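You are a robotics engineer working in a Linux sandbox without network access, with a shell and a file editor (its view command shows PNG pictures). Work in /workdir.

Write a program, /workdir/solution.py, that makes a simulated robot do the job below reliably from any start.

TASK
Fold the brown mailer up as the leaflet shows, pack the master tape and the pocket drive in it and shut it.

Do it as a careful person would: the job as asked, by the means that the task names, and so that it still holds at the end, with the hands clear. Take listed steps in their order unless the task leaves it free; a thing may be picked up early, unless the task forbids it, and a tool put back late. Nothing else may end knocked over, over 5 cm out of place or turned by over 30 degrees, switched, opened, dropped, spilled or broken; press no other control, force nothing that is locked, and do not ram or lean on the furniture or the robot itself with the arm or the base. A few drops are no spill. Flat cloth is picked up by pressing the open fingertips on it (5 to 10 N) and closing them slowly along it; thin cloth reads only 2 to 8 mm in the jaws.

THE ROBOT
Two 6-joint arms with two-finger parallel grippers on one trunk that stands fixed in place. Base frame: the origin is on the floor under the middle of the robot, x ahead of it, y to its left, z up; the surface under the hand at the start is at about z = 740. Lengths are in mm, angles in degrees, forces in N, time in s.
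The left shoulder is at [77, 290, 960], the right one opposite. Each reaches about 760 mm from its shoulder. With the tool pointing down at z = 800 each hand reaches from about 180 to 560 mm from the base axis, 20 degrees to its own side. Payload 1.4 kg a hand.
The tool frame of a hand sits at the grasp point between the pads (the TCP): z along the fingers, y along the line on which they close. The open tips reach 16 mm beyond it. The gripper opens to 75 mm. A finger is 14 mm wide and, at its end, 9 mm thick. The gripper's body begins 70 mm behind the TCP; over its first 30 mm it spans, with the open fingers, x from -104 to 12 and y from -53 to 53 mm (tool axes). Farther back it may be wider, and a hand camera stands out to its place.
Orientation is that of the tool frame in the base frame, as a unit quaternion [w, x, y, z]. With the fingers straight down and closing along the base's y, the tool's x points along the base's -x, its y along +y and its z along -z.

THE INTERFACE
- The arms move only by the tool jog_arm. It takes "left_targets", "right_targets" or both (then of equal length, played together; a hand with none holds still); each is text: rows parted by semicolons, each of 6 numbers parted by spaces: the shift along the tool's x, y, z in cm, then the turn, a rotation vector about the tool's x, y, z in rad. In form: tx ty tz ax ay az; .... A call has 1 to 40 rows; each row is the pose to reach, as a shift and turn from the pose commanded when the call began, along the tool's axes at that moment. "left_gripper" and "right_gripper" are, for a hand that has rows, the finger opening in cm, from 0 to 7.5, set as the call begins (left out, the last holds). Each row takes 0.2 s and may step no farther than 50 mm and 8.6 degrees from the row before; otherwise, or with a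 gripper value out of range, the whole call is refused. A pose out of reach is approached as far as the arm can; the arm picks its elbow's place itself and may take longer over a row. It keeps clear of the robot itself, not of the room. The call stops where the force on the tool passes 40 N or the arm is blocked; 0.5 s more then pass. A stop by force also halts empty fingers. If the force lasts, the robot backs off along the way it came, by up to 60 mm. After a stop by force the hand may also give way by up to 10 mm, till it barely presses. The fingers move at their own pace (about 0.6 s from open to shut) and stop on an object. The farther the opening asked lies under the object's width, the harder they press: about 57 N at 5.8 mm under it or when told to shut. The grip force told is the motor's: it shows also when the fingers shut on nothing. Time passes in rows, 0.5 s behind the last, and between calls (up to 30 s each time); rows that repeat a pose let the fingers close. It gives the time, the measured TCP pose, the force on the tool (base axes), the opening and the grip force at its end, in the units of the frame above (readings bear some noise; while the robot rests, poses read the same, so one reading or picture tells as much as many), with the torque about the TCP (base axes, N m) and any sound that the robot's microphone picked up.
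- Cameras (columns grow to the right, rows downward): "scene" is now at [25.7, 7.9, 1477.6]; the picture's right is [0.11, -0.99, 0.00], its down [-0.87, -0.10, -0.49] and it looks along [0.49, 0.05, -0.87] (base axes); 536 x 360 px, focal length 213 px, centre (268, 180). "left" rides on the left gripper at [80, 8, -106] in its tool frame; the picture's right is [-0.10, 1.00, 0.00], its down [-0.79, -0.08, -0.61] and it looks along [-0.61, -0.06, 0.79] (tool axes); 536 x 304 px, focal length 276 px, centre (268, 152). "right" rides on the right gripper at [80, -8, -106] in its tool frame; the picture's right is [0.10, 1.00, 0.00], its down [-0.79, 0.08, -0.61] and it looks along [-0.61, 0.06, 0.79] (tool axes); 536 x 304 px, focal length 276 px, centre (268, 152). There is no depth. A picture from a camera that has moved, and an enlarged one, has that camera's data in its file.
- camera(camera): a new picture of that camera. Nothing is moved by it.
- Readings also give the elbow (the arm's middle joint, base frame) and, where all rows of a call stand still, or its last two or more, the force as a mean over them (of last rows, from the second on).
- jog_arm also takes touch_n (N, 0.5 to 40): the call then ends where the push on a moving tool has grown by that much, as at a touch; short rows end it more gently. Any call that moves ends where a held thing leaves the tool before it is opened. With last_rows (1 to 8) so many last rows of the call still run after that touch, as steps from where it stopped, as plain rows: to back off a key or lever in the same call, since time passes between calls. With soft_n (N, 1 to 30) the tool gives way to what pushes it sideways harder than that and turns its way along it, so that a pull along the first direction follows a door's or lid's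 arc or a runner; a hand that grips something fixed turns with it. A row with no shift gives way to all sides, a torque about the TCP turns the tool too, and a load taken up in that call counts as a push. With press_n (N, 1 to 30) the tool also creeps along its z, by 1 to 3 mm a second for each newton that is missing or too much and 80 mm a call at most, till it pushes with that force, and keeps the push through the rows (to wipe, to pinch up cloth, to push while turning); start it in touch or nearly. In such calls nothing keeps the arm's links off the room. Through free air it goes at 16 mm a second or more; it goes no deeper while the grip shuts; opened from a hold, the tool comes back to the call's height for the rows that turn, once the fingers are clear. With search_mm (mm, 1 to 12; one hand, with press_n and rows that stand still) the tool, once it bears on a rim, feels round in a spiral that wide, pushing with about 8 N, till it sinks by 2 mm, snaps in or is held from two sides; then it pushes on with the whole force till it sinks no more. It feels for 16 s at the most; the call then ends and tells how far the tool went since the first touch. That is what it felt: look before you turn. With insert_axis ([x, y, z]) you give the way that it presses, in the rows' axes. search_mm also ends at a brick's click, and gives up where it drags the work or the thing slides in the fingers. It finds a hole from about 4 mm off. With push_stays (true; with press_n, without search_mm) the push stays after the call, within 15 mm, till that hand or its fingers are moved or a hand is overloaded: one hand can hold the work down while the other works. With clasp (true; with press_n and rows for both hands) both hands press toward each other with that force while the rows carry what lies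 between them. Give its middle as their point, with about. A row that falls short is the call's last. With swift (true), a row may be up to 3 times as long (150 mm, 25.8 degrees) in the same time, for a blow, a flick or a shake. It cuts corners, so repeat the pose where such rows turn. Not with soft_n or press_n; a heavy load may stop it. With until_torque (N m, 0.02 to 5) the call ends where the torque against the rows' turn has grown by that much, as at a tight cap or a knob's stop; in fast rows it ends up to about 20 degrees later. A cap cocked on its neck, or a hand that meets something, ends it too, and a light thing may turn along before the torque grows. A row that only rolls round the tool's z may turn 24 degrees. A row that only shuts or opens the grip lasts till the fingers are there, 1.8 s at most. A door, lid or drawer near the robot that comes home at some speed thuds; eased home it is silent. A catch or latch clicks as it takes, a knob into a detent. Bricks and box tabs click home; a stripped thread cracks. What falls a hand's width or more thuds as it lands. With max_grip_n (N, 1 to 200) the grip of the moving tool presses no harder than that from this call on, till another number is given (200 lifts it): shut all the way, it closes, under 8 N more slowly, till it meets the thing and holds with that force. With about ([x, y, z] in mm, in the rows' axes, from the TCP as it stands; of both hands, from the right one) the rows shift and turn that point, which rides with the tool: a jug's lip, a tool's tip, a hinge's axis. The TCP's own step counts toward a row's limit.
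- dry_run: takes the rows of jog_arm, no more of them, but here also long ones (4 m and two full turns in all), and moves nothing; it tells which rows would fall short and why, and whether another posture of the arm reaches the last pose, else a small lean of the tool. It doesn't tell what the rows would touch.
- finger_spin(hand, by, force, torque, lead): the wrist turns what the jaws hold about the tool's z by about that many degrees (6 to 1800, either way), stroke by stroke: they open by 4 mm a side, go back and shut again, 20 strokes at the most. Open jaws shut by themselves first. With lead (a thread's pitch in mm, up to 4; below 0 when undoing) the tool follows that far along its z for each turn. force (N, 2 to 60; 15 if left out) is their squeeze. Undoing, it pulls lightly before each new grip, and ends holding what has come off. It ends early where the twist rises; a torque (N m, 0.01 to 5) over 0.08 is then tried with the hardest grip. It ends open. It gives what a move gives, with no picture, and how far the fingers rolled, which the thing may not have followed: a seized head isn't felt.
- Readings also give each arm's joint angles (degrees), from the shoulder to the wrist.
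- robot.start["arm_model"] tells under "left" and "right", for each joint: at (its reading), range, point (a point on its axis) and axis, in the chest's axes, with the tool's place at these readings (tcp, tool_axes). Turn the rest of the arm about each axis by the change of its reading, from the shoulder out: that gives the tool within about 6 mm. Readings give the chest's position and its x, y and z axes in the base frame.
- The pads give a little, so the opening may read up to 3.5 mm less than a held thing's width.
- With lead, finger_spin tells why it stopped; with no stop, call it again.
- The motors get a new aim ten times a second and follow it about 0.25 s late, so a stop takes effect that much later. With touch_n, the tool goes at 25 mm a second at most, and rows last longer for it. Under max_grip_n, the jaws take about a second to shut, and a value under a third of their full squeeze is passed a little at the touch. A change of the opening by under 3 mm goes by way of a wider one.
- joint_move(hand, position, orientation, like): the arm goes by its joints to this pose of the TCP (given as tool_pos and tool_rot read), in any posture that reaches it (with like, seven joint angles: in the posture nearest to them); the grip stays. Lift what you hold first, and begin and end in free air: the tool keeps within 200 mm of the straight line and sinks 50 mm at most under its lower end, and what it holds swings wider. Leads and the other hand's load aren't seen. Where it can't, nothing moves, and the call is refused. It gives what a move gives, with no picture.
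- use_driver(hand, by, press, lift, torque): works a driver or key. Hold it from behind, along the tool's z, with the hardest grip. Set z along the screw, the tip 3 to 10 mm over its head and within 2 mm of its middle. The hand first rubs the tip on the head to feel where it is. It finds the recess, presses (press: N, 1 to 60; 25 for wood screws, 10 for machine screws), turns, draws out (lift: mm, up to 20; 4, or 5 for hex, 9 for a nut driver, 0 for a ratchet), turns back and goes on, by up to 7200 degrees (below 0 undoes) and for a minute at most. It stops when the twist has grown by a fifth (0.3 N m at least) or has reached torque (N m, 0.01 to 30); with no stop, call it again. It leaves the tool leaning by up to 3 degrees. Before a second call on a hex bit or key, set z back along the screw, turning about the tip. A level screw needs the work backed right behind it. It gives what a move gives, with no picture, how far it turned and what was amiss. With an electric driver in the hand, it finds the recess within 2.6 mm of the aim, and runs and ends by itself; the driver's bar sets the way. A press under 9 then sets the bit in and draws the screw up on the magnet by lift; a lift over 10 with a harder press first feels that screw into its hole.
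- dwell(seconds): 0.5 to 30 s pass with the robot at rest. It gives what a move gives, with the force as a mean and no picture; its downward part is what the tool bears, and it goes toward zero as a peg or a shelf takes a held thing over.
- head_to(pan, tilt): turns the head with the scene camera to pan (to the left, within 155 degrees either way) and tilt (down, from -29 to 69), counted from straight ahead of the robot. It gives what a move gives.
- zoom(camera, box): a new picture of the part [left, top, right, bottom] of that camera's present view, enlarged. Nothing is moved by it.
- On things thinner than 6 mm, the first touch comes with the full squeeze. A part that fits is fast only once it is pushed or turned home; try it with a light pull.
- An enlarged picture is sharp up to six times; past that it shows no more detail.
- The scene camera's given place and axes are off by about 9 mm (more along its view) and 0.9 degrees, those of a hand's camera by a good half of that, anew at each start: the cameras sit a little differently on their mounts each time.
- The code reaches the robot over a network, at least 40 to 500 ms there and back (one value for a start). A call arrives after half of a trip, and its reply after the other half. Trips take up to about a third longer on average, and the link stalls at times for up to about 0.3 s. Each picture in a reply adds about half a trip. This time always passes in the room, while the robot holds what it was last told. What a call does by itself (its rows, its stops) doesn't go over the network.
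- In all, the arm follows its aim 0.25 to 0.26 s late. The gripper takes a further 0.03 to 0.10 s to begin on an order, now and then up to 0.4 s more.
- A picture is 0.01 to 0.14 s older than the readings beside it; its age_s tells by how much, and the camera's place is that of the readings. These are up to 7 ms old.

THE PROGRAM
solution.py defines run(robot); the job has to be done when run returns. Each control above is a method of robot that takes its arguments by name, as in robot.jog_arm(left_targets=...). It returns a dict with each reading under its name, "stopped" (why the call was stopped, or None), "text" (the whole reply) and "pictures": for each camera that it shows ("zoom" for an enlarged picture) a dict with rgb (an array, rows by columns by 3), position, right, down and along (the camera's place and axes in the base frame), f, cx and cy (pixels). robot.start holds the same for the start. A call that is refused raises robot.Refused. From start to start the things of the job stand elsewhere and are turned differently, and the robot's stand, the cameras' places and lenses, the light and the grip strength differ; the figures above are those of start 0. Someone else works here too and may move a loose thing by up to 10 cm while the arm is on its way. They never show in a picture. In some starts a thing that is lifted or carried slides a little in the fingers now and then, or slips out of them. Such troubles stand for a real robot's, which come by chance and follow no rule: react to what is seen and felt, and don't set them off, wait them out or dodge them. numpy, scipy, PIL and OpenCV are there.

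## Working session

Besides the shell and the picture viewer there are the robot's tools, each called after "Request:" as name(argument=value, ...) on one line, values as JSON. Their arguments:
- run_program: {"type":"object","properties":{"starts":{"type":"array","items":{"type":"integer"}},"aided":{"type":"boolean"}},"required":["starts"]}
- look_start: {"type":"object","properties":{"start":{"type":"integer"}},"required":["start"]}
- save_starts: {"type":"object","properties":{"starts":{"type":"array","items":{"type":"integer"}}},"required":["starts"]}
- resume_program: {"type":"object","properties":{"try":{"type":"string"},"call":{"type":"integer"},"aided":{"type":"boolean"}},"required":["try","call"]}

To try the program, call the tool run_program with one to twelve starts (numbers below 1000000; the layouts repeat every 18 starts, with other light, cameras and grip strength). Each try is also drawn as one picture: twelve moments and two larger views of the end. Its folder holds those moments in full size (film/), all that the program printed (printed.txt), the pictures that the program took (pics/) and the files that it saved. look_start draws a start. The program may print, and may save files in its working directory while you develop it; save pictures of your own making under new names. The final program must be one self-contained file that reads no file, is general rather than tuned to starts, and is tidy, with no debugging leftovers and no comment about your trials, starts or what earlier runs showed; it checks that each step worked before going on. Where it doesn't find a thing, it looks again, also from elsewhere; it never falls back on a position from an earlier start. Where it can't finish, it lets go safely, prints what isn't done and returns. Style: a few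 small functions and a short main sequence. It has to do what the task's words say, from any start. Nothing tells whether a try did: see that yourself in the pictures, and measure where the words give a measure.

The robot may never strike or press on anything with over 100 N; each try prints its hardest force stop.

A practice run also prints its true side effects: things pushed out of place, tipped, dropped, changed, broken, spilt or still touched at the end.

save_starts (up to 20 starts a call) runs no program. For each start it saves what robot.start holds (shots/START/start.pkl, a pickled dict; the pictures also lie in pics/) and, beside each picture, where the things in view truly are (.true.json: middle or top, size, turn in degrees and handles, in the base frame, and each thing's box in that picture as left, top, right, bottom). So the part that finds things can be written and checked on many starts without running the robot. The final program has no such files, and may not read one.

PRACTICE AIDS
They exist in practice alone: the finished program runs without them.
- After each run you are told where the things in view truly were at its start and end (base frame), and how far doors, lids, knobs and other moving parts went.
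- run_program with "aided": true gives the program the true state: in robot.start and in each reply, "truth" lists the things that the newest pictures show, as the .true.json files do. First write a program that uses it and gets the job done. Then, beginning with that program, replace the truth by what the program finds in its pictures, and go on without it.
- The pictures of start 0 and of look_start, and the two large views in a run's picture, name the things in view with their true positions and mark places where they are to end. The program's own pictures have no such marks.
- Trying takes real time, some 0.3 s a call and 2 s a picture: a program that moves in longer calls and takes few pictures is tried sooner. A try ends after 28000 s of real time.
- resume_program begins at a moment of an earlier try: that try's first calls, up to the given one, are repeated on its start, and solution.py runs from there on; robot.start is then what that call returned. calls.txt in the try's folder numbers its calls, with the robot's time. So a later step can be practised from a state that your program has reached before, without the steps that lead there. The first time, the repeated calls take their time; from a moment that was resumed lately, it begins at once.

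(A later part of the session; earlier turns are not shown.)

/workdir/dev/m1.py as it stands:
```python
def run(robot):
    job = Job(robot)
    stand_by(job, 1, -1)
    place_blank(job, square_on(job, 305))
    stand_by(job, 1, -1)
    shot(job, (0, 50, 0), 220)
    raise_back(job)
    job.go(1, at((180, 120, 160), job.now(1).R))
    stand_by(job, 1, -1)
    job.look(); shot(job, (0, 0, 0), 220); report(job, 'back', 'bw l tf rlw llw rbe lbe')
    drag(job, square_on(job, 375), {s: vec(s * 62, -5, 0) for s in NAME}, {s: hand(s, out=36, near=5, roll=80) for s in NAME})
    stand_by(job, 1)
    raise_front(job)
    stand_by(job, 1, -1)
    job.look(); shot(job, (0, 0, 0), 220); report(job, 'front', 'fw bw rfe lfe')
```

```bash
cd /workdir; ls src dev loc runs; wc -l src/* dev/m1.py loc/*.py
```

```text
dev:
build.sh
e1.py
e10.py
e2.py
e3.py
e4.py
e5.py
e6.py
e7.py
e8.py
e9.py
kin.py
m1.py
mk.sh
model.py
mot.py
sheet.py
t1.py
t2.py
t3.py
t4.py
t5.py
t6.py
true_poses.json

loc:
back.pkl
front.pkl
h.py
sim.py
t0.py
t1.py
t2.py
tmp.pkl

runs:
002_start7
003_start7
004_start7
005_start7
006_start7
007_start7
008_start7
009_start7
010_start7
011_start7
012_start7
013_start7
014_start0
014_start1
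014_start2
014_start3
014_start4
014_start5
015_start7
016_start7
017_start7
018_start7
019_start12

src:
a_core.py
m_job.py
o_place.py
p_fold.py
x_dev.py
  209 src/a_core.py
   22 src/m_job.py
   47 src/o_place.py
  105 src/p_fold.py
   47 src/x_dev.py
   15 dev/m1.py
   13 loc/h.py
  199 loc/sim.py
    7 loc/t0.py
    6 loc/t1.py
    3 loc/t2.py
  673 total
```

```bash
cd /workdir; cat src/a_core.py src/x_dev.py
```

```text
"""Fold the brown mailer, pack the master tape and the pocket drive, and shut it.

Lengths are in mm, angles in degrees and forces in N. The mailer's frame has its origin on the table
under the middle of its floor, X along its length, Y toward the lid and Z up. A side is +1 (right) or -1.
"""
import cv2
import numpy as np
from scipy.spatial.transform import Rotation

X, Y, Z = np.eye(3)
NAME = {1: 'right', -1: 'left'}
STIFFNESS = np.array([80, 80, 80, 10, 10, 10.])  # of the joints, N m per rad
JOINTS = [0, 1, 3, 4, 5, 6]  # the third of the seven readings is no real joint
TIP = 16.  # the fingertips lie this far beyond the TCP


class Failed(Exception):
    """A step did not work and can't be put right."""


def vec(*values):
    return np.array(values, float)


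def turn(axis, degrees=None):
    """The rotation about an axis, or the one given by a rotation vector in rad."""
    axis = np.asarray(axis, float)
    return cv2.Rodrigues(axis if degrees is None else axis * np.radians(degrees))[0]


def rotvec(R):
    return Rotation.from_matrix(R).as_rotvec()


def wrap(degrees):
    return (degrees + 180) % 360 - 180


def sin(degrees):
    return np.sin(np.radians(degrees))


def cos(degrees):
    return np.cos(np.radians(degrees))


def hand(side, out=0, near=0, roll=0):
    """A hand pointing down with its camera toward the mailer's front, then rolled (camera outward)
    and leant outward and toward the front."""
    lean = turn(np.radians([near, side * out, 0]))
    return lean @ turn(Z, side * roll) @ np.array([-Y, -X, -Z]).T


class Frame:
    """A place and a rotation."""

    def __init__(self, p=(0, 0, 0), R=np.eye(3)):
        self.p, self.R = np.array(p, float), np.array(R, float)

    def __call__(self, points):
        return np.asarray(points, float) @ self.R.T + self.p

    def __matmul__(self, other):
        return Frame(self(other.p), self.R @ other.R)

    def inverse(self):
        return Frame(-self.R.T @ self.p, self.R.T)

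    def toward(self, other, share):
        return Frame(self.p + (other.p - self.p) * share, self.R @ turn(rotvec(self.R.T @ other.R) * share))

    def gap(self, other):
        return np.linalg.norm(self.p - other.p), np.degrees(np.linalg.norm(rotvec(self.R.T @ other.R)))

    @property
    def yaw(self):
        return np.degrees(np.arctan2(self.R[1, 0], self.R[0, 0]))


class Arm:
    """One arm's kinematics. Its poses are those of the point between the fingertips."""

    def __init__(self, side, reading, model):
        self.side, self.name = side, NAME[side]
        chest = Frame(reading['chest position'], np.array(reading['chest axes']).T)
        self.at = np.radians(model['at'])[JOINTS]
        self.limits = np.radians(model['range'])[JOINTS].T
        self.points = chest(model['point'])[JOINTS]
        axes = (np.array(model['axis']) @ chest.R.T)[JOINTS]
        self.axes = axes / np.linalg.norm(axes, axis=1)[:, None]
        tool = Rotation.from_matrix(np.array(model['tool_axes']).T).as_matrix()
        self.home = chest @ Frame(model['tcp'], tool) @ Frame(TIP * Z)
        self.read(reading)
        self.sent = self.pose  # what the motors were last told
        self.aim, self.push = self.pose, np.zeros(3)  # the pose and the force that this stands for
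        self.error = Frame()  # from where the hand is read to where it is, about the fingertips

    def read(self, reading):
        w, x, y, z = reading[self.name + '_tool_rot']
        self.pose = Frame(reading[self.name + '_tool_pos'], Rotation.from_quat([x, y, z, w]).as_matrix()) @ Frame(TIP * Z)
        self.q = np.radians(reading[self.name + '_joint angles'])[JOINTS]
        self.opening = reading[self.name + '_opening']

    def forward(self, q):
        """The pose and the Jacobian at these joint angles."""
        link, points, axes = Frame(), [], []
        for point, axis, angle in zip(self.points, self.axes, q - self.at):
            points.append(link(point))
            axes.append(link.R @ axis)
            R = turn(axis * angle)
            link = link @ Frame(point - R @ point, R)
        pose = link @ self.home
        return pose, np.vstack([np.cross(axes, pose.p - points).T, np.transpose(axes)])

    def solve(self, pose, q):
        """The joint angles near q for a pose, and by how much they miss it."""
        weight = vec(1, 1, 1, 200, 200, 200)
        for _ in range(40):
            now, J = self.forward(q)
            miss = weight * np.r_[pose.p - now.p, rotvec(pose.R @ now.R.T)]
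            if np.linalg.norm(miss) < .05:
                break
            J = J * weight[:, None]
            step = np.linalg.solve(J.T @ J + 25 * np.eye(6), J.T @ miss)
            q = np.clip(q + step * min(1, .5 / np.abs(step).max()), *self.limits)
        return q, np.linalg.norm(miss)

    def loaded(self, pose, push, q):
        """What to tell the soft joints so that they push with a force at a pose."""
        q, miss = self.solve(pose, q)
        J = self.forward(q)[1]
        return self.forward(q + J[:3].T @ push / 1000 / STIFFNESS)[0], q, miss

    def force(self):
        """The force with which the fingertips push, from how far the joints trail."""
        q = self.solve(self.pose, self.q)[0]
        torque = STIFFNESS * (self.solve(self.sent, q)[0] - q)
        weight = vec(1, 1, 1, 6, 6, 6)
        return np.linalg.lstsq(self.forward(q)[1][:3].T * weight[:, None] / 1000, torque * weight, rcond=None)[0]

    def true_pose(self):
        return Frame(self.pose.p + self.error.p, self.error.R @ self.pose.R)

    def as_read(self, pose):
        return Frame(pose.p - self.error.p, self.error.R.T @ pose.R)


def at(point, R, push=(0, 0, 0)):
    """A waypoint: where the fingertips go, how the hand stands and with what force it pushes."""
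    return Frame(point, R), np.array(push, float)


class Hands:
    """Moves both arms along waypoints."""

    def __init__(self, robot):
        self.robot = robot
        self.arm = {side: Arm(side, robot.start, robot.start['arm_model'][name]) for side, name in NAME.items()}
        self.clicks = 0

    def note(self, reply):
        if 'left_tool_pos' in reply:
            for arm in self.arm.values():
                arm.read(reply)
        self.clicks += 'click' in reply['text']
        return reply

    def plan(self, arm, way, frame, speed):
        """Rows (told pose, meant pose, force) through the waypoints."""
        rows, q, last, last_push, told = [], arm.q, arm.aim, arm.push, arm.sent
        for pose, push in way:
            pose, push = arm.as_read(frame @ pose), frame.R @ push
            shift, angle = last.gap(pose)
            count = max(shift / (speed / 5), angle / 6.5, np.linalg.norm(push - last_push) / 5, .1)
            for share in np.linspace(0, 1, int(np.ceil(count)) + 1)[1:]:
                meant, force = last.toward(pose, share), last_push + (push - last_push) * share
                target, q, miss = arm.loaded(meant, force, q)
                self.check(arm, q, miss)
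                shift, angle = told.gap(target)
                parts = int(max(shift / 42, angle / 8)) + 1
                rows += [(told.toward(target, (i + 1) / parts), meant, force) for i in range(parts)]
                told = target
            last, last_push = pose, push
        return rows

    def check(self, arm, q, miss):
        if miss > 25:
            raise Failed('a pose is out of reach of the %s hand' % arm.name)

    def move(self, ways, frame=Frame(), speed=100, grip=None, **options):
        """Takes the hands through their waypoints together; tells whether they went all the way."""
        rows = {side: self.plan(self.arm[side], way, frame, speed) for side, way in ways.items()}
        count = max(len(r) for r in rows.values())
        rows = {side: [r[i * len(r) // count] for i in range(count)] for side, r in rows.items()}
        for first in range(0, count, 40):
            call = dict(options)
            for side in rows:
                arm = self.arm[side]
                steps = [(arm.sent @ Frame(-TIP * Z)).inverse() @ row[0] @ Frame(-TIP * Z) for row in rows[side][first:first + 40]]
                call[arm.name + '_targets'] = '; '.join('%.3f %.3f %.3f %.5f %.5f %.5f' % (*s.p / 10, *rotvec(s.R)) for s in steps)
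                if grip is not None:
                    call[arm.name + '_gripper'] = float(np.clip(grip, 0, 75)) / 10
            stopped = self.note(self.robot.jog_arm(**call))['stopped']
            for side in rows:
                arm = self.arm[side]
                arm.sent, arm.aim, arm.push = (arm.pose, arm.pose, np.zeros(3)) if stopped else rows[side][first:first + 40][-1]
            if stopped:
                return False
        return True


# ---- development helpers (truth based)
np.set_printoptions(precision=1, suppress=True, linewidth=200)
TRUTH = {}
_note = Hands.note
def _dev_note(self, reply):
    for t in reply.get('truth') or []:
        TRUTH[t['name'].replace('brown mailer ', '')] = t
    self.last = reply if 'time_s' in reply else getattr(self, 'last', {})
    if reply.get('stopped'): print('STOPPED', reply['stopped'])
    return _note(self, reply)
Hands.note = _dev_note
MARGIN = {}
def _dev_check(self, arm, q, miss):
    m = np.degrees(np.minimum(q - arm.limits[0], arm.limits[1] - q))
    if miss > 1 or m.min() < 3: MARGIN[arm.name] = (round(miss), np.degrees(q).round().tolist())
Hands.check = _dev_check
def ini(n): return ''.join(w[0] for w in n.split())
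def report(job, tag, names='', side=None):
    m = TRUTH['brown mailer']; A = {ini(n): t['now'] for n, t in TRUTH.items() if 'now' in t}
    s = '%-12s t=%.0f box %s %s/%s ' % (tag, job.hands.last.get('time_s', 0), np.array(m['centre']), m['yaw'], m['tilt'])
    s += ' '.join('%s=%s' % (k, A.get(k)) for k in names.split())
    if side:
        a = job.hands.arm[side]; s += ' tip %s F %s op %.1f' % (job.box.inverse()(a.true_pose().p), job.box.R.T @ a.force(), a.opening)
    r = job.hands.robot
    if MARGIN: s += ' LIMIT %s' % MARGIN; MARGIN.clear()
    if hasattr(r, 'snap'):
        if r.hits: s += ' HITS ' + ', '.join('%s|%s %.0f' % (*k, v) for k, v in r.hits.items()); r.hits = {}
        if getattr(r, 'showc', 0): s += ' C ' + ', '.join('%s|%s %.1f' % (*k, v) for k, v in r.contacts().items())
        if getattr(r, 'auto', 0): r.snap(tag)
    if not getattr(r, 'quiet', 0): print(s)
_hinit = Hands.__init__
def _dev_init(self, robot):
    robot.start.setdefault('arm_model', MODEL)
    robot.start.setdefault('chest position', [0, 0, 960]); robot.start.setdefault('chest axes', np.eye(3))
    _hinit(self, robot)
Hands.__init__ = _dev_init
def shot(job, point=(0, 0, 30), rad=150):
    r = job.hands.robot
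    if hasattr(r, 'snap'): return
    pic = job.scene; d = job.box(point) - pic['position']; z = d @ pic['along']
    u = pic['cx'] + pic['f'] * (d @ pic['right']) / z; v = pic['cy'] + pic['f'] * (d @ pic['down']) / z
    h = rad * pic['f'] / z; w = h * 536 / 360; u = np.clip(u, w, 536 - w); v = np.clip(v, h, 360 - h)
    job.hands.note(r.zoom(camera='scene', box=[float(b) for b in (u - w, v - h, u + w, v + h)]))
def hshot(job, side):
    if not hasattr(job.hands.robot, 'snap'): job.hands.note(job.hands.robot.camera(camera=NAME[side]))
```

```bash
cd /workdir; cat src/m_job.py src/o_place.py src/p_fold.py dev/m1.py dev/mk.sh
```

```text
class Job:
    def __init__(self, robot):
        self.hands = Hands(robot)
        self.hands.note(robot.start)
        self.look()

    def look(self):
        self.scene = self.hands.note(self.hands.robot.camera(camera='scene'))['pictures']['scene']
        m = TRUTH['brown mailer']
        self.box = Frame([*m['centre'][:2], 740], turn(Z, m['yaw']))
        self.angle = {n: t['now'] for n, t in TRUTH.items() if 'now' in t}

    def go(self, side, *way, **options):
        return self.hands.move({side: way}, self.box, **options)

    def both(self, ways, **options):
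        return self.hands.move(ways, self.box, **options)

    def now(self, side):
        return self.box.inverse() @ self.hands.arm[side].true_pose()


SLIDING = .5  # friction of card on the table
MIDDLE = vec(0, 45, 0)  # the flat blank lies within 230 mm of this point


def square_on(job, x, y=0.):
    """The mailer's frame with its lid away from the robot."""
    return Frame((x, y, job.box.p[2]), turn(Z, -90))


def drag(job, goal, spots, stance, force=6):
    """Presses fingertips on the card at the spots (by side) and slides it to the goal."""
    start, half = job.box, turn(Z, wrap(goal.yaw - job.box.yaw) / 2)
    R = {side: (start.R @ half).T @ square_on(job, 0).R @ stance[side] for side in spots}
    job.both({side: [at(spots[side] + 70 * Z, R[side]), at(spots[side] + 15 * Z, R[side])] for side in spots}, speed=150, grip=0)
    job.both({side: [at(spots[side] + Z, R[side])] for side in spots}, speed=50)
    tips = {side: job.now(side).p for side in spots}
    pivot = np.mean(list(tips.values()), axis=0)
    poses = [Frame((0, 0, 0), start.toward(goal, share).R) for share in np.linspace(0, 1, 9)]
    for pose, share in zip(poses, np.linspace(0, 1, 9)):
        pose.p = start(pivot) + share * (goal(pivot) - start(pivot)) - pose(pivot)
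    ways = {}
    for side in spots:
        path = np.array([pose(tips[side]) for pose in poses])
        heading = np.gradient(path, axis=0)
        heading /= np.linalg.norm(heading, axis=1)[:, None] + .3
        ways[side] = [at(path[0], start.R @ R[side], -force * Z)]
        ways[side] += [at(p, pose.R @ R[side], force * (SLIDING * h - Z)) for p, pose, h in zip(path, poses, heading)]
    job.hands.move(ways, speed=80)
    report(job, 'dragged', '', 1 if 1 in spots else -1)
    report(job, 'dragged', '', -1)
    job.box = goal
    job.both({side: [at(job.now(side).p, R[side]), at(job.now(side).p + 70 * Z, R[side])] for side in spots}, speed=150)
    job.look()
    report(job, 'off', '')


def place_blank(job, goal):
    for _ in range(7):
        twist = wrap(goal.yaw - job.box.yaw)
        if abs(twist) < 4 and np.linalg.norm(goal.p - job.box.p) < 9:
            return
        step = Frame((0, 0, 0), turn(Z, job.box.yaw + np.clip(twist, -50, 50)))
        step.p = goal(MIDDLE) - step(MIDDLE)
        across = (job.box.R @ turn(Z, np.clip(twist, -50, 50) / 2)).T @ -Y
        drag(job, step, {side: MIDDLE + side * 62 * across for side in NAME}, {side: hand(side, out=32, roll=70) for side in NAME})


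def hold(job, side, point, R, force=26):
    """Presses the shut fingers on the card."""
    point = vec(*point, 5)
    job.go(side, at(point + 80 * Z, R), at(point + 15 * Z, R), speed=150, grip=0)
    job.go(side, at(point - 4 * Z, R), speed=50)
    job.go(side, at(job.now(side).p, R, -force * Z))


def stand_by(job, *sides):
    """Takes hands up and out to their own sides of the mailer."""
    ways = {}
    for side in sides:
        now = job.now(side)
        up = vec(*now.p[:2], max(now.p[2], 85))
        ways[side] = [at(now.p, now.R), at(up, now.R), at((side * 180, np.clip(up[1], -40, 0), 110), hand(side, out=25, roll=60))]
    job.both(ways, speed=200)


def lift_off(job, side, height=90, shift=(0, 0, 0)):
    now = job.now(side)
    job.go(side, at(now.p, now.R), at(now.p + height * Z + shift, now.R), speed=150)


class Flap:
    """A wall that lies flat, and the point of its edge by which a hand raises it."""

    def __init__(self, name, side, R, pivot, edge, lift, squeeze):
        self.name, self.side, self.R, self.lift, self.squeeze = name, side, R, lift, squeeze
        self.pivot = vec(*pivot, 1.5)
        self.radius = np.linalg.norm(vec(*edge, 1.5) - self.pivot)
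        self.out = (vec(*edge, 1.5) - self.pivot) / self.radius

    def along(self, angle):
        return self.out * cos(angle) + Z * sin(angle)

    def normal(self, angle):
        return Z * cos(angle) - self.out * sin(angle)

    def edge(self, angle):
        return self.pivot + self.radius * self.along(angle)

    def behind(self, angle, overlap):
        """Where the fingertips are when they lie against the flap, so far below its edge."""
        return self.edge(angle) - overlap * self.along(max(angle, 90)) + 10 * self.out


def break_crease(job, flap, top=65):
    """Pushes the shut fingers against the edge of a flat wall and lifts it by friction."""
    side, R, out = flap.side, flap.R, flap.out
    beside = flap.edge(0) + 14 * out + 3 * Z
    job.go(side, at(beside + 60 * Z, R), at(beside + 10 * Z, R), speed=150, grip=0)
    job.go(side, at(beside - 5 * Z, R), speed=40)
    report(job, 'down', ini(flap.name), side)
    for reach in (6, 0):
        job.go(side, at(job.now(side).p - reach * out, R, -flap.squeeze * out - 2.5 * Z), speed=30)
    report(job, 'touch', ini(flap.name), side)
    offset = job.now(side).p - flap.edge(0)
    way = [at(flap.edge(a) + offset, R, flap.lift * min(1, a / 6) * flap.normal(a) - flap.squeeze * flap.along(a))
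           for a in (3, 8, *range(15, top + 1, 10))]
    job.go(side, *way, speed=flap.radius * .7)
    report(job, 'lift', ini(flap.name) + ' l rlw', side)
    job.go(side, at(job.now(side).p, R), at(flap.edge(top) + offset + 8 * Z, R), at(flap.edge(30) + offset + 15 * out + 15 * Z, R))


def push_over(job, flap, start, top, overlap=18):
    """Gets behind a wall that stands at the start angle and pushes it on to the top angle."""
    side, R = flap.side, flap.R
    first = flap.behind(start, overlap)
    job.go(side, at(first + 15 * flap.out + 25 * Z, R), at(first + 12 * flap.out, R), speed=150, grip=0)
    way = [at(flap.behind(a, overlap), R, flap.lift * (np.interp(a, [start, start + 35], [0, 1]) * flap.normal(a)
                                                      - np.interp(a, [50, 80], [.6, 0]) * flap.along(a)))
           for a in np.linspace(start, top, 13)]
    job.go(side, *way, speed=flap.radius)
    report(job, 'over', ini(flap.name) + ' l rlw rbe rfe', side)


def let_back(job, flap, top, overlap=18):
    way = [at(flap.behind(a, overlap), flap.R) for a in np.linspace(top - 10, 65, 6)]
    job.go(flap.side, *way, at(flap.behind(62, -25), flap.R), speed=150)
    report(job, 'rest', ini(flap.name) + ' l rlw rbe rfe', flap.side)


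def raise_back(job):
    flap = Flap('back wall', 1, hand(1, out=36, roll=85), (92, 51.5), (92, 199), 2, 5)
    hold(job, -1, (10, 25), hand(-1, out=35, roll=70))
    break_crease(job, flap)
    stand_by(job, -1)
    job.look()
    hold(job, -1, (-172, 25), hand(-1, out=25, near=0, roll=20))
    push_over(job, flap, job.angle[flap.name], 142)
    let_back(job, flap, 142)


def raise_front(job):
    flap = Flap('front wall', 1, hand(1, out=33, roll=90), (26, -51.5), (26, -112.3), 4.2, 8)
    hold(job, -1, (-8, 6), hand(-1, out=38, roll=85))
    break_crease(job, flap, 55)
    lift_off(job, -1, 10)
    job.look()
    hold(job, -1, (-55, 15), hand(-1, out=38, near=8, roll=85))
    flap = Flap('front wall', 1, hand(1, out=36, near=8, roll=90), (45, -51.5), (45, -112.3), 4.2, 8)
    push_over(job, flap, job.angle[flap.name], 145, 12)
    let_back(job, flap, 145, 12)
def run(robot):
    job = Job(robot)
    stand_by(job, 1, -1)
    place_blank(job, square_on(job, 305))
    stand_by(job, 1, -1)
    shot(job, (0, 50, 0), 220)
    raise_back(job)
    job.go(1, at((180, 120, 160), job.now(1).R))
    stand_by(job, 1, -1)
    job.look(); shot(job, (0, 0, 0), 220); report(job, 'back', 'bw l tf rlw llw rbe lbe')
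    drag(job, square_on(job, 375), {s: vec(s * 62, -5, 0) for s in NAME}, {s: hand(s, out=36, near=5, roll=80) for s in NAME})
    stand_by(job, 1)
    raise_front(job)
    stand_by(job, 1, -1)
    job.look(); shot(job, (0, 0, 0), 220); report(job, 'front', 'fw bw rfe lfe')
#!/bin/bash
# usage: dev/mk.sh main.py   (development build with truth helpers)
cd /workdir; (cat src/a_core.py dev/model.py src/x_dev.py src/m_job.py src/o_place.py src/p_*.py "$@") > solution.py
```

```bash
cd /workdir; sed -i "s/if hasattr(r, 'snap'):/if SIM(r):/; s/if not getattr(r, 'quiet', 0): print(s)/if not (SIM(r) and getattr(r, 'quiet', 0)): print(s)/; s/if not hasattr(job.hands.robot, 'snap'):/if not SIM(job.hands.robot):/; s/^TRUTH = {}/TRUTH = {}\ndef SIM(r): return type(r).__name__ == 'Sim'/" src/x_dev.py; grep -n "SIM\|hasattr" src/x_dev.py; dev/mk.sh dev/m1.py; cat loc/sim.py loc/h.py loc/t2.py
```

```text
6:def SIM(r): return type(r).__name__ == 'Sim'
29:    if SIM(r):
33:    if not (SIM(r) and getattr(r, 'quiet', 0)): print(s)
42:    if SIM(r): return
48:    if not SIM(job.hands.robot): job.hands.note(job.hands.robot.camera(camera=NAME[side]))
"""My own rough MuJoCo stand-in for the robot and the mailer (design aid only)."""
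import numpy as np, mujoco, cv2, os, sys
from scipy.spatial import ConvexHull
_d=os.path.dirname(os.path.abspath(__file__))
exec(open(_d+'/../dev/kin.py').read()); exec(open(_d+'/../dev/model.py').read())
def S(v,k=1e-3): return ' '.join('%.6g'%(x*k) for x in np.ravel(v))
def mir(P,sx=1,sy=1): return [(x*sx,y*sy) for x,y in P]
def rect(x0,x1,y0,y1): return [(x0,y0),(x1,y0),(x1,y1),(x0,y1)]
EAR=[(80,55),(123,55),(127,59),(127,94),(102,109),(80,110.4)]
WING=[(72,115),(79,116),(90,120.5),(99,126.5),(107,134),(116,145),(124,157),(124,187.5),(72,205.5)]
TUCK=[(67.5,212.3),(67.5,251),(65.5,259),(60,265),(52,267)]
PAN={'floor':(None,(0,0),None,0,[rect(-74,74,-51.5,51.5)]+[mir(r,s) for s in(1,-1) for r in(rect(74,83.3,11,51.5),rect(74,83.3,-51.5,-11),rect(78.8,83.3,-11,11))]),
 'front wall':('floor',(0,-51.5),(-1,0,0),160,[rect(-80,80,-102,-51.5),[(-80,-102),(-6,-102),(-11,-112.3),(-80,-112.3)],[(80,-102),(6,-102),(11,-112.3),(80,-112.3)]]),
 'back wall':('floor',(0,51.5),(1,0,0),160,[rect(-80,80,51.5,112.3)]),
 'lid':('back wall',(0,112.3),(1,0,0),144,[rect(-72,72,112.3,212.3)]),
 'tuck flap':('lid',(0,212.3),(1,0,0),135,[TUCK+mir(TUCK,-1)])}
for n,s in(('right',1),('left',-1)):
    ax=(0,-s,0)
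    PAN[n+' front ear']=('front wall',(80*s,0),ax,55,[mir(EAR,s,-1)])
    PAN[n+' back ear']=('back wall',(80*s,0),ax,55,[mir(EAR,s)])
    PAN[n+' lid wing']=('lid',(72*s,0),ax,90,[mir(WING,s)])
    PAN[n+' outer wall']=('floor',(83.3*s,0),ax,103,[mir([(83.3,-51.5),(89,-53),(144.3,-53),(144.3,53),(89,53),(83.3,51.5)],s)])
    PAN[n+' wall top']=(n+' outer wall',(144.3*s,0),ax,98,[mir(rect(144.3,151.1,-49,49),s)])
    PAN[n+' inner wall']=(n+' wall top',(151.1*s,0),ax,98,[mir([(151.1,-49),(209.5,-45.5),(209.5,45.5),(151.1,49)],s)])
def boxv(x0,x1,y0,y1,z0,z1): return np.array([(x,y,z) for x in(x0,x1) for y in(y0,y1) for z in(z0,z1)],float)
def cylv(a,b,r,n=10):
    a=np.array(a,float);b=np.array(b,float);d=(b-a)/np.linalg.norm(b-a);u=np.cross(d,[.3,.5,.8]);u/=np.linalg.norm(u);v=np.cross(d,u)
    return np.array([e+r*(np.cos(t)*u+np.sin(t)*v) for e in(a,b) for t in np.arange(n)*2*np.pi/n])
def finger(s,tt=8.):
    lay=lambda z,x0,x1,t,y0=0,c=0:[(x0,s*y0,z),(x1,s*y0,z),(x0+c,s*t,z),(x1-c*.3,s*t,z)]
    return [np.array(lay(16,-7,7,tt)+lay(-4,-24,7,9.5,0,4)),np.array(lay(-4,-24,6.5,9.5,.3,4)+lay(-42,-66,8,18,2,6)+lay(-62,-70,9,22,3,6)),np.array(lay(-42,-66,-40,18,2)+lay(-54,-100,-40,18,3)+lay(-70,-100,9,22,3))]
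def handv(side):
    return [boxv(-104,12,-45,45,-100,-70),cylv((-44,0,-100),(-44,0,-195),30),boxv(70,100,8*side-13,8*side+13,-130,-102),boxv(0,75,8*side-5,8*side+5,-125,-115)]
class Refused(Exception): pass
class Sim:
    Refused=Refused
    def __init__(s,box=(340,0,-90),seed=0,err=0.,mu_t=.5,mu_c=.4,mu_f=1.,items=((330,-300,0),(440,-300,0)),tt=8.,tab=1.5,kscale=1.):
        s.rng=rng=np.random.default_rng(seed); s.kin={h:Kin(MODEL[h]) for h in('left','right')}; s.meshes={}; s.tabF=tab
        def G(name,V,cls,rgb,extra=''):
            s.meshes[name]=np.array(V,float); return f'<geom name="{name}" type="mesh" mesh="{name}" class="{cls}" rgba="{S(rgb,1)} 1" {extra}/>'
        def panel(n):
            par,piv,ax,L,polys=PAN[n]
            g=''.join(G(f'{n}#{i}',[(x,y,z) for x,y in P for z in(-1.5,1.5)],'card',(.85,.65,.4)) for i,P in enumerate(polys))
            j='<freejoint name="floor"/>' if par is None else f'<joint name="{n}" pos="{S([*piv,0])}" axis="{S(ax,1)}" range="-3.0 3.05" armature="2e-5" damping="{.006*L/160}" frictionloss="{.002*L/160}" stiffness="1"/>'
            pos=f'pos="{S([box[0],box[1],741.55])}" euler="0 0 {np.radians(box[2])}"' if par is None else ''
            return f'<body name="{n}" {pos}>{j}{g}'+''.join(panel(c) for c in PAN if PAN[c][0]==n)+'</body>'
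        arms='';act='';eq=''
        for h,k in s.kin.items():
            side=1 if h=='left' else -1; T=lambda V:np.array(V)@k.R0.T+k.tcp; x=''
            for i,(m,c) in enumerate(zip((.3,1.4,1.,.47,.4,.5),(k.pt[1],(k.pt[1]+k.pt[2])/2,(k.pt[2]+k.pt[3])/2,k.pt[3],k.pt[5],T([-44,0,-90])))):
                x+=f'<body name="{h}{i}" gravcomp="1"><inertial pos="{S(c)}" mass="{m}" diaginertia="{S([m*.002]*3,1)}"/><joint name="{h}{i}" pos="{S(k.pt[i])}" axis="{S(k.ax[i],1)}" ref="{k.at[i]}" range="{S(k.rng[i]+[-.03,.03],1)}" armature="{.032 if i<3 else .002}" frictionloss="{.6 if i<3 else .08}" damping="{5 if i<3 else 1}" solimpfriction=".999 .999 .001"/>'
                act+=f'<position name="{h}{i}" joint="{h}{i}" kp="{KP[i]}"/>'
                if i==2: x+=G(f'{h} forearm',cylv(k.pt[2],k.pt[3],32),h,(.9,.9,.9))
                if i==3: x+=G(f'{h} j4',cylv(k.pt[3]-k.ax[3]*35,k.pt[3]+k.ax[3]*35,32),h,(.3,.3,.3))+G(f'{h} j5',cylv(k.pt[4],k.pt[4]-k.ax[4]*55*np.sign(k.ax[4]@(k.pt[5]-k.pt[4])),30),h,(.3,.3,.3))
            x+=''.join(G(f'{h} '+nm,T(V),h,(.35,.35,.4)) for nm,V in zip(('body','motor','camera','stalk'),handv(side)))
            for f in(1,-1):
                x+=f'<body name="{h} f{f}" gravcomp="1"><inertial pos="{S(k.tcp)}" mass=".05" diaginertia="1e-4 1e-4 1e-4"/><joint name="{h} f{f}" type="slide" axis="{S(k.R0[:,1]*f,1)}" range="0 .0375" armature="1" damping="100" solreflimit=".004 1" solimplimit=".99 .999 .001"/>'+''.join(G(f'{h} finger{f}#{i}',T(V),h,(.3,.4,.6) if h=='left' else (.6,.35,.35),f'priority="1" friction="{mu_f} .003 .0001"') for i,V in enumerate(finger(f,tt)))+'</body>'
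            act+=f'<position name="{h} g" joint="{h} f1" kp="40000" forcerange="-114 114"/>'; eq+=f'<joint joint1="{h} f1" joint2="{h} f-1" solref=".004 1" solimp=".99 .999 .001"/>'
            arms+=x+'</body>'*6
        its=''.join(f'<body name="{n}" pos="{S([p[0],p[1],740.1+d[2]/2])}" euler="0 0 {np.radians(p[2])}"><freejoint name="{n}"/>'+G(n,boxv(*np.ravel([(-a/2,a/2) for a in d])),'item',c,f'mass="{m}"')+'</body>' for (n,d,c,m),p in zip((('master tape',(80,58,17),(.9,.3,.3),.05),('pocket drive',(88,46,16),(.2,.3,.9),.07)),items))
        card=panel('floor')
        xml=f'''<mujoco><compiler angle="radian"/><option timestep=".002" integrator="implicitfast" cone="elliptic" impratio="10" noslip_iterations="0"><flag multiccd="enable"/></option>
<default><geom solref=".004 1" solimp=".99 .999 .0005"/><default class="card"><geom density="170" friction="{mu_c}" contype="1" conaffinity="15"/></default><default class="item"><geom friction=".4" contype="1" conaffinity="15"/></default>
<default class="left"><geom contype="2" conaffinity="13" friction=".6"/></default><default class="right"><geom contype="4" conaffinity="11" friction=".6"/></default></default>
<asset>{"".join(f'<mesh name="{n}" vertex="{S(V)}"/>' for n,V in s.meshes.items())}</asset>
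<worldbody><geom name="table" type="plane" size="2 2 .1" pos="0 0 .74" friction="{mu_t}" contype="8" conaffinity="7"/>{card}{its}{arms}</worldbody><equality>{eq}</equality><actuator>{act}</actuator></mujoco>'''
        s.m=m=mujoco.MjModel.from_xml_string(xml); s.d=d=mujoco.MjData(m)
        s.H=[n for n in PAN if n!='floor']; s.hj=np.array([m.joint(n).id for n in s.H]); s.hq=m.jnt_qposadr[s.hj]; s.hv=m.jnt_dofadr[s.hj]
        s.L=np.array([PAN[n][3] for n in s.H])/160.*kscale; s.mx=np.zeros(len(s.H)); s.rest=np.zeros(len(s.H)); s.latched={'left':False,'right':False}
        s.aq={h:np.array([m.joint(f'{h}{i}').qposadr[0] for i in range(6)]) for h in s.kin}; s.ac={h:np.array([m.actuator(f'{h}{i}').id for i in range(6)]) for h in s.kin}
        s.off={h:np.radians(rng.normal(size=6)*[.3,.3,.3,1.5,1.5,1.5])*err for h in s.kin}
        s.aim={};s.cmd={};s.grip={h:75. for h in s.kin};s.g=dict(s.grip);s.gmax={h:57. for h in s.kin}
        for h,k in s.kin.items():
            s.cmd[h]=(np.array([300,200 if h=='left' else -200,960.]),np.diag([-1,1,-1.])); q,_=k.ik(*s.cmd[h],np.radians([30,10,90,75,90,30])); s.aim[h]=q
            d.qpos[s.aq[h]]=q+s.off[h]; d.ctrl[s.ac[h]]=q+s.off[h]
            for f in(1,-1): d.joint(f'{h} f{f}').qpos=.0375
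        s.faces={}; s.film=[]; s.filmdt=None; s.nextfilm=0; s.sound=[]; s.hits={}; s.views=None; s.maxF=0
        s.wait(.1); s.start=s.read(); s.start['arm_model']=MODEL
    def creases(s):
        a=s.d.qpos[s.hq]; s.mx=np.maximum(s.mx,np.abs(a))
        w=np.radians(np.minimum(np.maximum(np.degrees(s.mx),16),16.8+.32*np.degrees(s.mx)))
        s.rest=np.clip(s.rest,a-w,a+w)
        Mp=np.interp(np.degrees(s.mx),[0,30,90,140],[.25,.25,.19,.235]); k=np.minimum(1.7,Mp/np.maximum(np.minimum(s.mx,w),1e-3))
        s.m.jnt_stiffness[s.hj]=k*s.L; s.m.qpos_spring[s.hq]=s.rest
    def tabs(s):
        d=s.d; fl=d.body('floor'); R=fl.xmat.reshape(3,3); d.qfrc_applied[:]=0
        for n,sg in(('left',-1),('right',1)):
            b=d.body(n+' inner wall'); P=b.xpos+b.xmat.reshape(3,3)@[.2115*sg,0,0]; p=R.T@(P-fl.xpos)*1000; x=p[0]*sg; F=0
            if p[2]<3 and 60<x<85:
                if x>75.5 and not s.latched[n]: s.latched[n]=True; s.sound.append('click')
                if s.latched[n]: F=np.clip((76.4-x)*3,-15,15)
                elif x>66: F=-s.tabF
            else: s.latched[n]=False
            if F:
                for bb,sn in((b,1),(fl,-1)): mujoco.mj_applyFT(s.m,d,R[:,0]*sg*F*sn,np.zeros(3),P,bb.id,d.qfrc_applied)
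    def wait(s,t):
        m,d=s.m,s.d
        for _ in range(int(round(t/.008))):
            for h in s.kin:
                d.ctrl[s.ac[h]]+=(s.aim[h]+s.off[h]-d.ctrl[s.ac[h]])*.008/.13
                s.g[h]+=np.clip(s.grip[h]-s.g[h],-1,1); a=m.actuator(h+' g'); d.ctrl[a.id]=(s.g[h] if s.g[h]>.1 else -6)/2000; a.forcerange=[-2*s.gmax[h],2*s.gmax[h]]
            s.creases(); s.tabs(); mujoco.mj_step(m,d,4)
            if s.filmdt and d.time>=s.nextfilm: s.nextfilm=d.time+s.filmdt; s.snap()
        s.note_hits()
    def contacts(s,minF=.15,skip=True):
        out={}; f=np.zeros(6)
        for i in range(s.d.ncon):
            c=s.d.contact[i]; a,b=sorted(s.m.geom(g).name for g in c.geom); mujoco.mj_contactForce(s.m,s.d,i,f)
            if skip and 'table' in(a,b) and not any(w in a+b for w in('finger','camera','body')): continue
            sh=lambda n:n if 'finger' in n else n.split('#')[0]
            out[sh(a),sh(b)]=out.get((sh(a),sh(b)),0)+f[0]
        return {k:round(v,1) for k,v in out.items() if v>minF}
    def note_hits(s):
        for (a,b),v in s.contacts(.3).items():
            if any(w in a+'|'+b for w in('camera','stalk','body','motor',' j4',' j5','forearm')) or ('finger' in a and 'finger' in b): s.hits[a,b]=max(s.hits.get((a,b),0),v)
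    def opening(s,h): return float(s.d.joint(h+' f1').qpos[0]+s.d.joint(h+' f-1').qpos[0])*1000
    def true_tool(s,h): return s.kin[h].fk(s.d.qpos[s.aq[h]])
    def box(s): b=s.d.body('floor'); return b.xpos*1000,b.xmat.reshape(3,3).copy()
    def angles(s): return dict(zip(s.H,np.degrees(s.d.qpos[s.hq])))
    def truth(s):
        T=[]
        for n,b in(('brown mailer','floor'),('master tape',)*2,('pocket drive',)*2):
            b=s.d.body(b);R=b.xmat.reshape(3,3); T.append(dict(name=n,centre=(b.xpos*1000).round(1).tolist(),yaw=round(float(np.degrees(np.arctan2(R[1,0],R[0,0]))),1),tilt=round(float(np.degrees(np.arccos(min(1,R[2,2])))))))
        return T+[dict(name='brown mailer '+n,now=round(float(a),1)) for n,a in s.angles().items()]
    def F(s,h):
        k=s.kin[h]; q=s.d.qpos[s.aq[h]]; w=np.array([1,1,1,6,6,6.])
        return -np.linalg.lstsq(jac(k,q,np.zeros(3)).T*w[:,None],KP*(s.d.ctrl[s.ac[h]]-q)*w,rcond=None)[0]
    def read(s,stopped=None):
        r=dict(time_s=s.d.time,stopped=stopped,text='sound: '+' '.join(s.sound) if s.sound else '',truth=s.truth(),pictures={}); s.sound=[]
        for h,k in s.kin.items():
            q=s.d.qpos[s.aq[h]]-s.off[h]; p,R=k.fk(q)
            r.update({h+'_tool_pos':p.tolist(),h+'_tool_rot':R2q(R),h+'_contact_force':s.F(h).round(1).tolist(),h+'_opening':round(s.opening(h),1),h+'_grasp_force':abs(float(s.d.actuator(h+' g').force[0]))/2,h+'_joint angles':np.degrees(np.insert(q,2,0)).tolist()})
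        return r
    def jog_arm(s,**a):
        s.wait(.12); rows={}
        for h in s.kin:
            if h+'_targets' in a:
                v=np.array([[float(x) for x in r.split()] for r in a[h+'_targets'].split(';')]); p0,R0=s.cmd[h]
                rows[h]=[(p0+R0@r[:3]*10,R0@rv(r[3:])) for r in v]; assert len(v)<=40
                for (p,R),(p2,R2) in zip([s.cmd[h]]+rows[h],rows[h]):
                    if np.linalg.norm(p2-p)>50.01 or np.linalg.norm(log(R.T@R2))>.1502: raise Refused('step')
                if h+'_gripper' in a: s.grip[h]=a[h+'_gripper']*10
                if 'max_grip_n' in a: s.gmax[h]=min(57,a['max_grip_n'])
        for i in range(max(map(len,rows.values()))):
            p0=dict(s.cmd)
            for t in(.5,1):
                for h,v in rows.items():
                    (pa,Ra),(pb,Rb)=p0[h],v[i]; s.cmd[h]=(pa+(pb-pa)*t,Ra@rv(log(Ra.T@Rb)*t)); s.aim[h],_=s.kin[h].ik(*s.cmd[h],s.aim[h])
                s.wait(.1)
                for h in rows:
                    f=np.linalg.norm(s.F(h)); s.maxF=max(s.maxF,f)
                    if f>45:
                        for g in rows: s.aim[g]=s.d.qpos[s.aq[g]]-s.off[g]; s.cmd[g]=s.kin[g].fk(s.aim[g])
                        s.wait(.5); return s.read('force')
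        s.wait(.5); return s.read()
    def dwell(s,seconds): s.wait(min(seconds,1)); return s.read()
    def camera(s,camera): r=s.read(); r['pictures'][camera]=None; return r
    def zoom(s,camera,box): r=s.read(); r['pictures']['zoom']=None; return r
    def save(s):
        import copy
        return copy.deepcopy((s.d.qpos,s.d.qvel,s.d.ctrl,s.d.time,s.mx,s.rest,s.aim,s.cmd,s.grip,s.g,s.gmax,s.latched))
    def restore(s,st):
        import copy
        qp,qv,ct,s.d.time,s.mx,s.rest,s.aim,s.cmd,s.grip,s.g,s.gmax,s.latched=copy.deepcopy(st); s.d.qpos[:]=qp;s.d.qvel[:]=qv;s.d.ctrl[:]=ct; s.wait(.02); s.start=s.read(); s.start['arm_model']=MODEL
    def preset(s,**mx):
        """name=(max angle reached[, present angle]); names by initials"""
        for i,n in enumerate(s.H):
            v=mx.get(''.join(w[0] for w in n.split()))
            if v is None: continue
            v=np.ravel(v); s.mx[i]=np.radians(v[0]); s.rest[i]=np.radians(max(0,.68*v[0]-16.8)); s.d.qpos[s.hq[i]]=np.radians(v[1]) if len(v)>1 else s.rest[i]
        s.wait(.2); s.start=s.read(); s.start['arm_model']=MODEL
    def render(s,az,el,at=(0,0,50),span=380,W=400,Hh=300):
        """az 0: seen from the box's front"""
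        o,B=s.box(); yaw=np.arctan2(B[1,0],B[0,0]); B=rot((0,0,1),yaw); a,e=np.radians([az,el])
        f=B@[-np.sin(a)*np.cos(e),np.cos(a)*np.cos(e),-np.sin(e)]; r=B@[np.cos(a),np.sin(a),0]; dn=np.cross(f,r); c=o+B@at; k=W/span
        im=np.full((Hh,W,3),(200,215,205),np.uint8); zb=np.full((Hh,W),1e9,'f'); ids=np.zeros((Hh,W),np.int32); n=0; light=np.array([-.3,.45,.85])
        for name,V in s.meshes.items():
            if name not in s.faces:
                h=ConvexHull(V); F={}
                for sx,eq in zip(h.simplices,h.equations): F.setdefault(tuple(eq.round(2)),set()).update(sx)
                s.faces[name]=[(np.array(e[:3]),np.array(list(ix))) for e,ix in F.items()]
            g=s.m.geom(name); b=s.d.body(int(g.bodyid[0])); R=b.xmat.reshape(3,3); P=V@R.T+b.xpos*1000-c; U=np.c_[P@r*k+W/2,P@dn*k+Hh/2]; D=P@f
            for fi,(nr,ix) in enumerate(s.faces[name]):
                nw=R@nr; n+=1
                if nw@f>-.02: continue
                u=U[ix]; x0,y0=np.maximum(np.floor(u.min(0)).astype(int),0); x1,y1=np.minimum(np.ceil(u.max(0)).astype(int)+1,[W,Hh])
                if x1<=x0 or y1<=y0: continue
                mk=np.zeros((y1-y0,x1-x0),np.uint8); cv2.fillConvexPoly(mk,cv2.convexHull(((u-[x0,y0])*16).astype(np.int32)),1,8,4)
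                yy,xx=np.mgrid[y0:y1,x0:x1]; z=np.clip(D[ix[0]]-((xx-u[0,0])*(nw@r)+(yy-u[0,1])*(nw@dn))/k/(nw@f),D[ix].min(),D[ix].max())
                w=(mk>0)&(z<zb[y0:y1,x0:x1]); zb[y0:y1,x0:x1][w]=z[w]; ids[y0:y1,x0:x1][w]=b.id
                col=g.rgba[2::-1]*(.62+.38*(nw@light))*255
                if name.split('#')[0] in PAN and nr[2]<-.5: col=col*[.8,.8,.9]
                im[y0:y1,x0:x1][w]=np.clip(col,0,255)
        ed=np.zeros((Hh,W),bool); ed[1:]|=ids[1:]!=ids[:-1]; ed[:,1:]|=ids[:,1:]!=ids[:,:-1]; im[ed]=im[ed]//2
        cv2.putText(im,'%.1f'%s.d.time,(2,12),0,.4,(0,0,0)); return im
    def snap(s,tag=''):
        ims=[s.render(*v) for v in (s.views or [(25,35)])]; cv2.putText(ims[0],str(tag),(45,12),0,.45,(0,0,160)); s.film+=ims
    def sheet(s,cols=4,path=None):
        F=s.film+[s.film[0]*0]*(-len(s.film)%cols); cv2.imwrite(path or _d+'/../pics/s.png',np.vstack([np.hstack(F[i:i+cols]) for i in range(0,len(F),cols)])); s.film=[]
import sys,time,glob,pickle; sys.path.insert(0,'/workdir/loc')
import sim as SM
from sim import Sim
def _rd(s,stopped=None,_o=Sim.read):
    r=_o(s,stopped); r['chest position']=[0,0,960]; r['chest axes']=[[1,0,0],[0,1,0],[0,0,1]]; return r
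Sim.read=_rd
MODEL=SM.MODEL
for f in ('a_core','x_dev','m_job','o_place','p_fold'): exec(compile(open(f'/workdir/src/{f}.py').read(),f,'exec'))
def dump(s,job,name): pickle.dump((s.save(),{k:(a.sent.p,a.sent.R,a.aim.p,a.aim.R,a.push) for k,a in job.hands.arm.items()}),open(f'/workdir/loc/{name}.pkl','wb'))
def resume(s,name):
    st,A=pickle.load(open(f'/workdir/loc/{name}.pkl','rb')); s.restore(st); job=Job(s)
    for k,(p,R,p2,R2,f) in A.items(): a=job.hands.arm[k]; a.sent,a.aim,a.push=Frame(p,R),Frame(p2,R2),f
    return job
exec(open('/workdir/loc/h.py').read())
s=Sim(box=(378,2,-79.7),items=((430,-350,0),(540,-350,0)))
exec(open(sys.argv[1]).read()); run(s)
```

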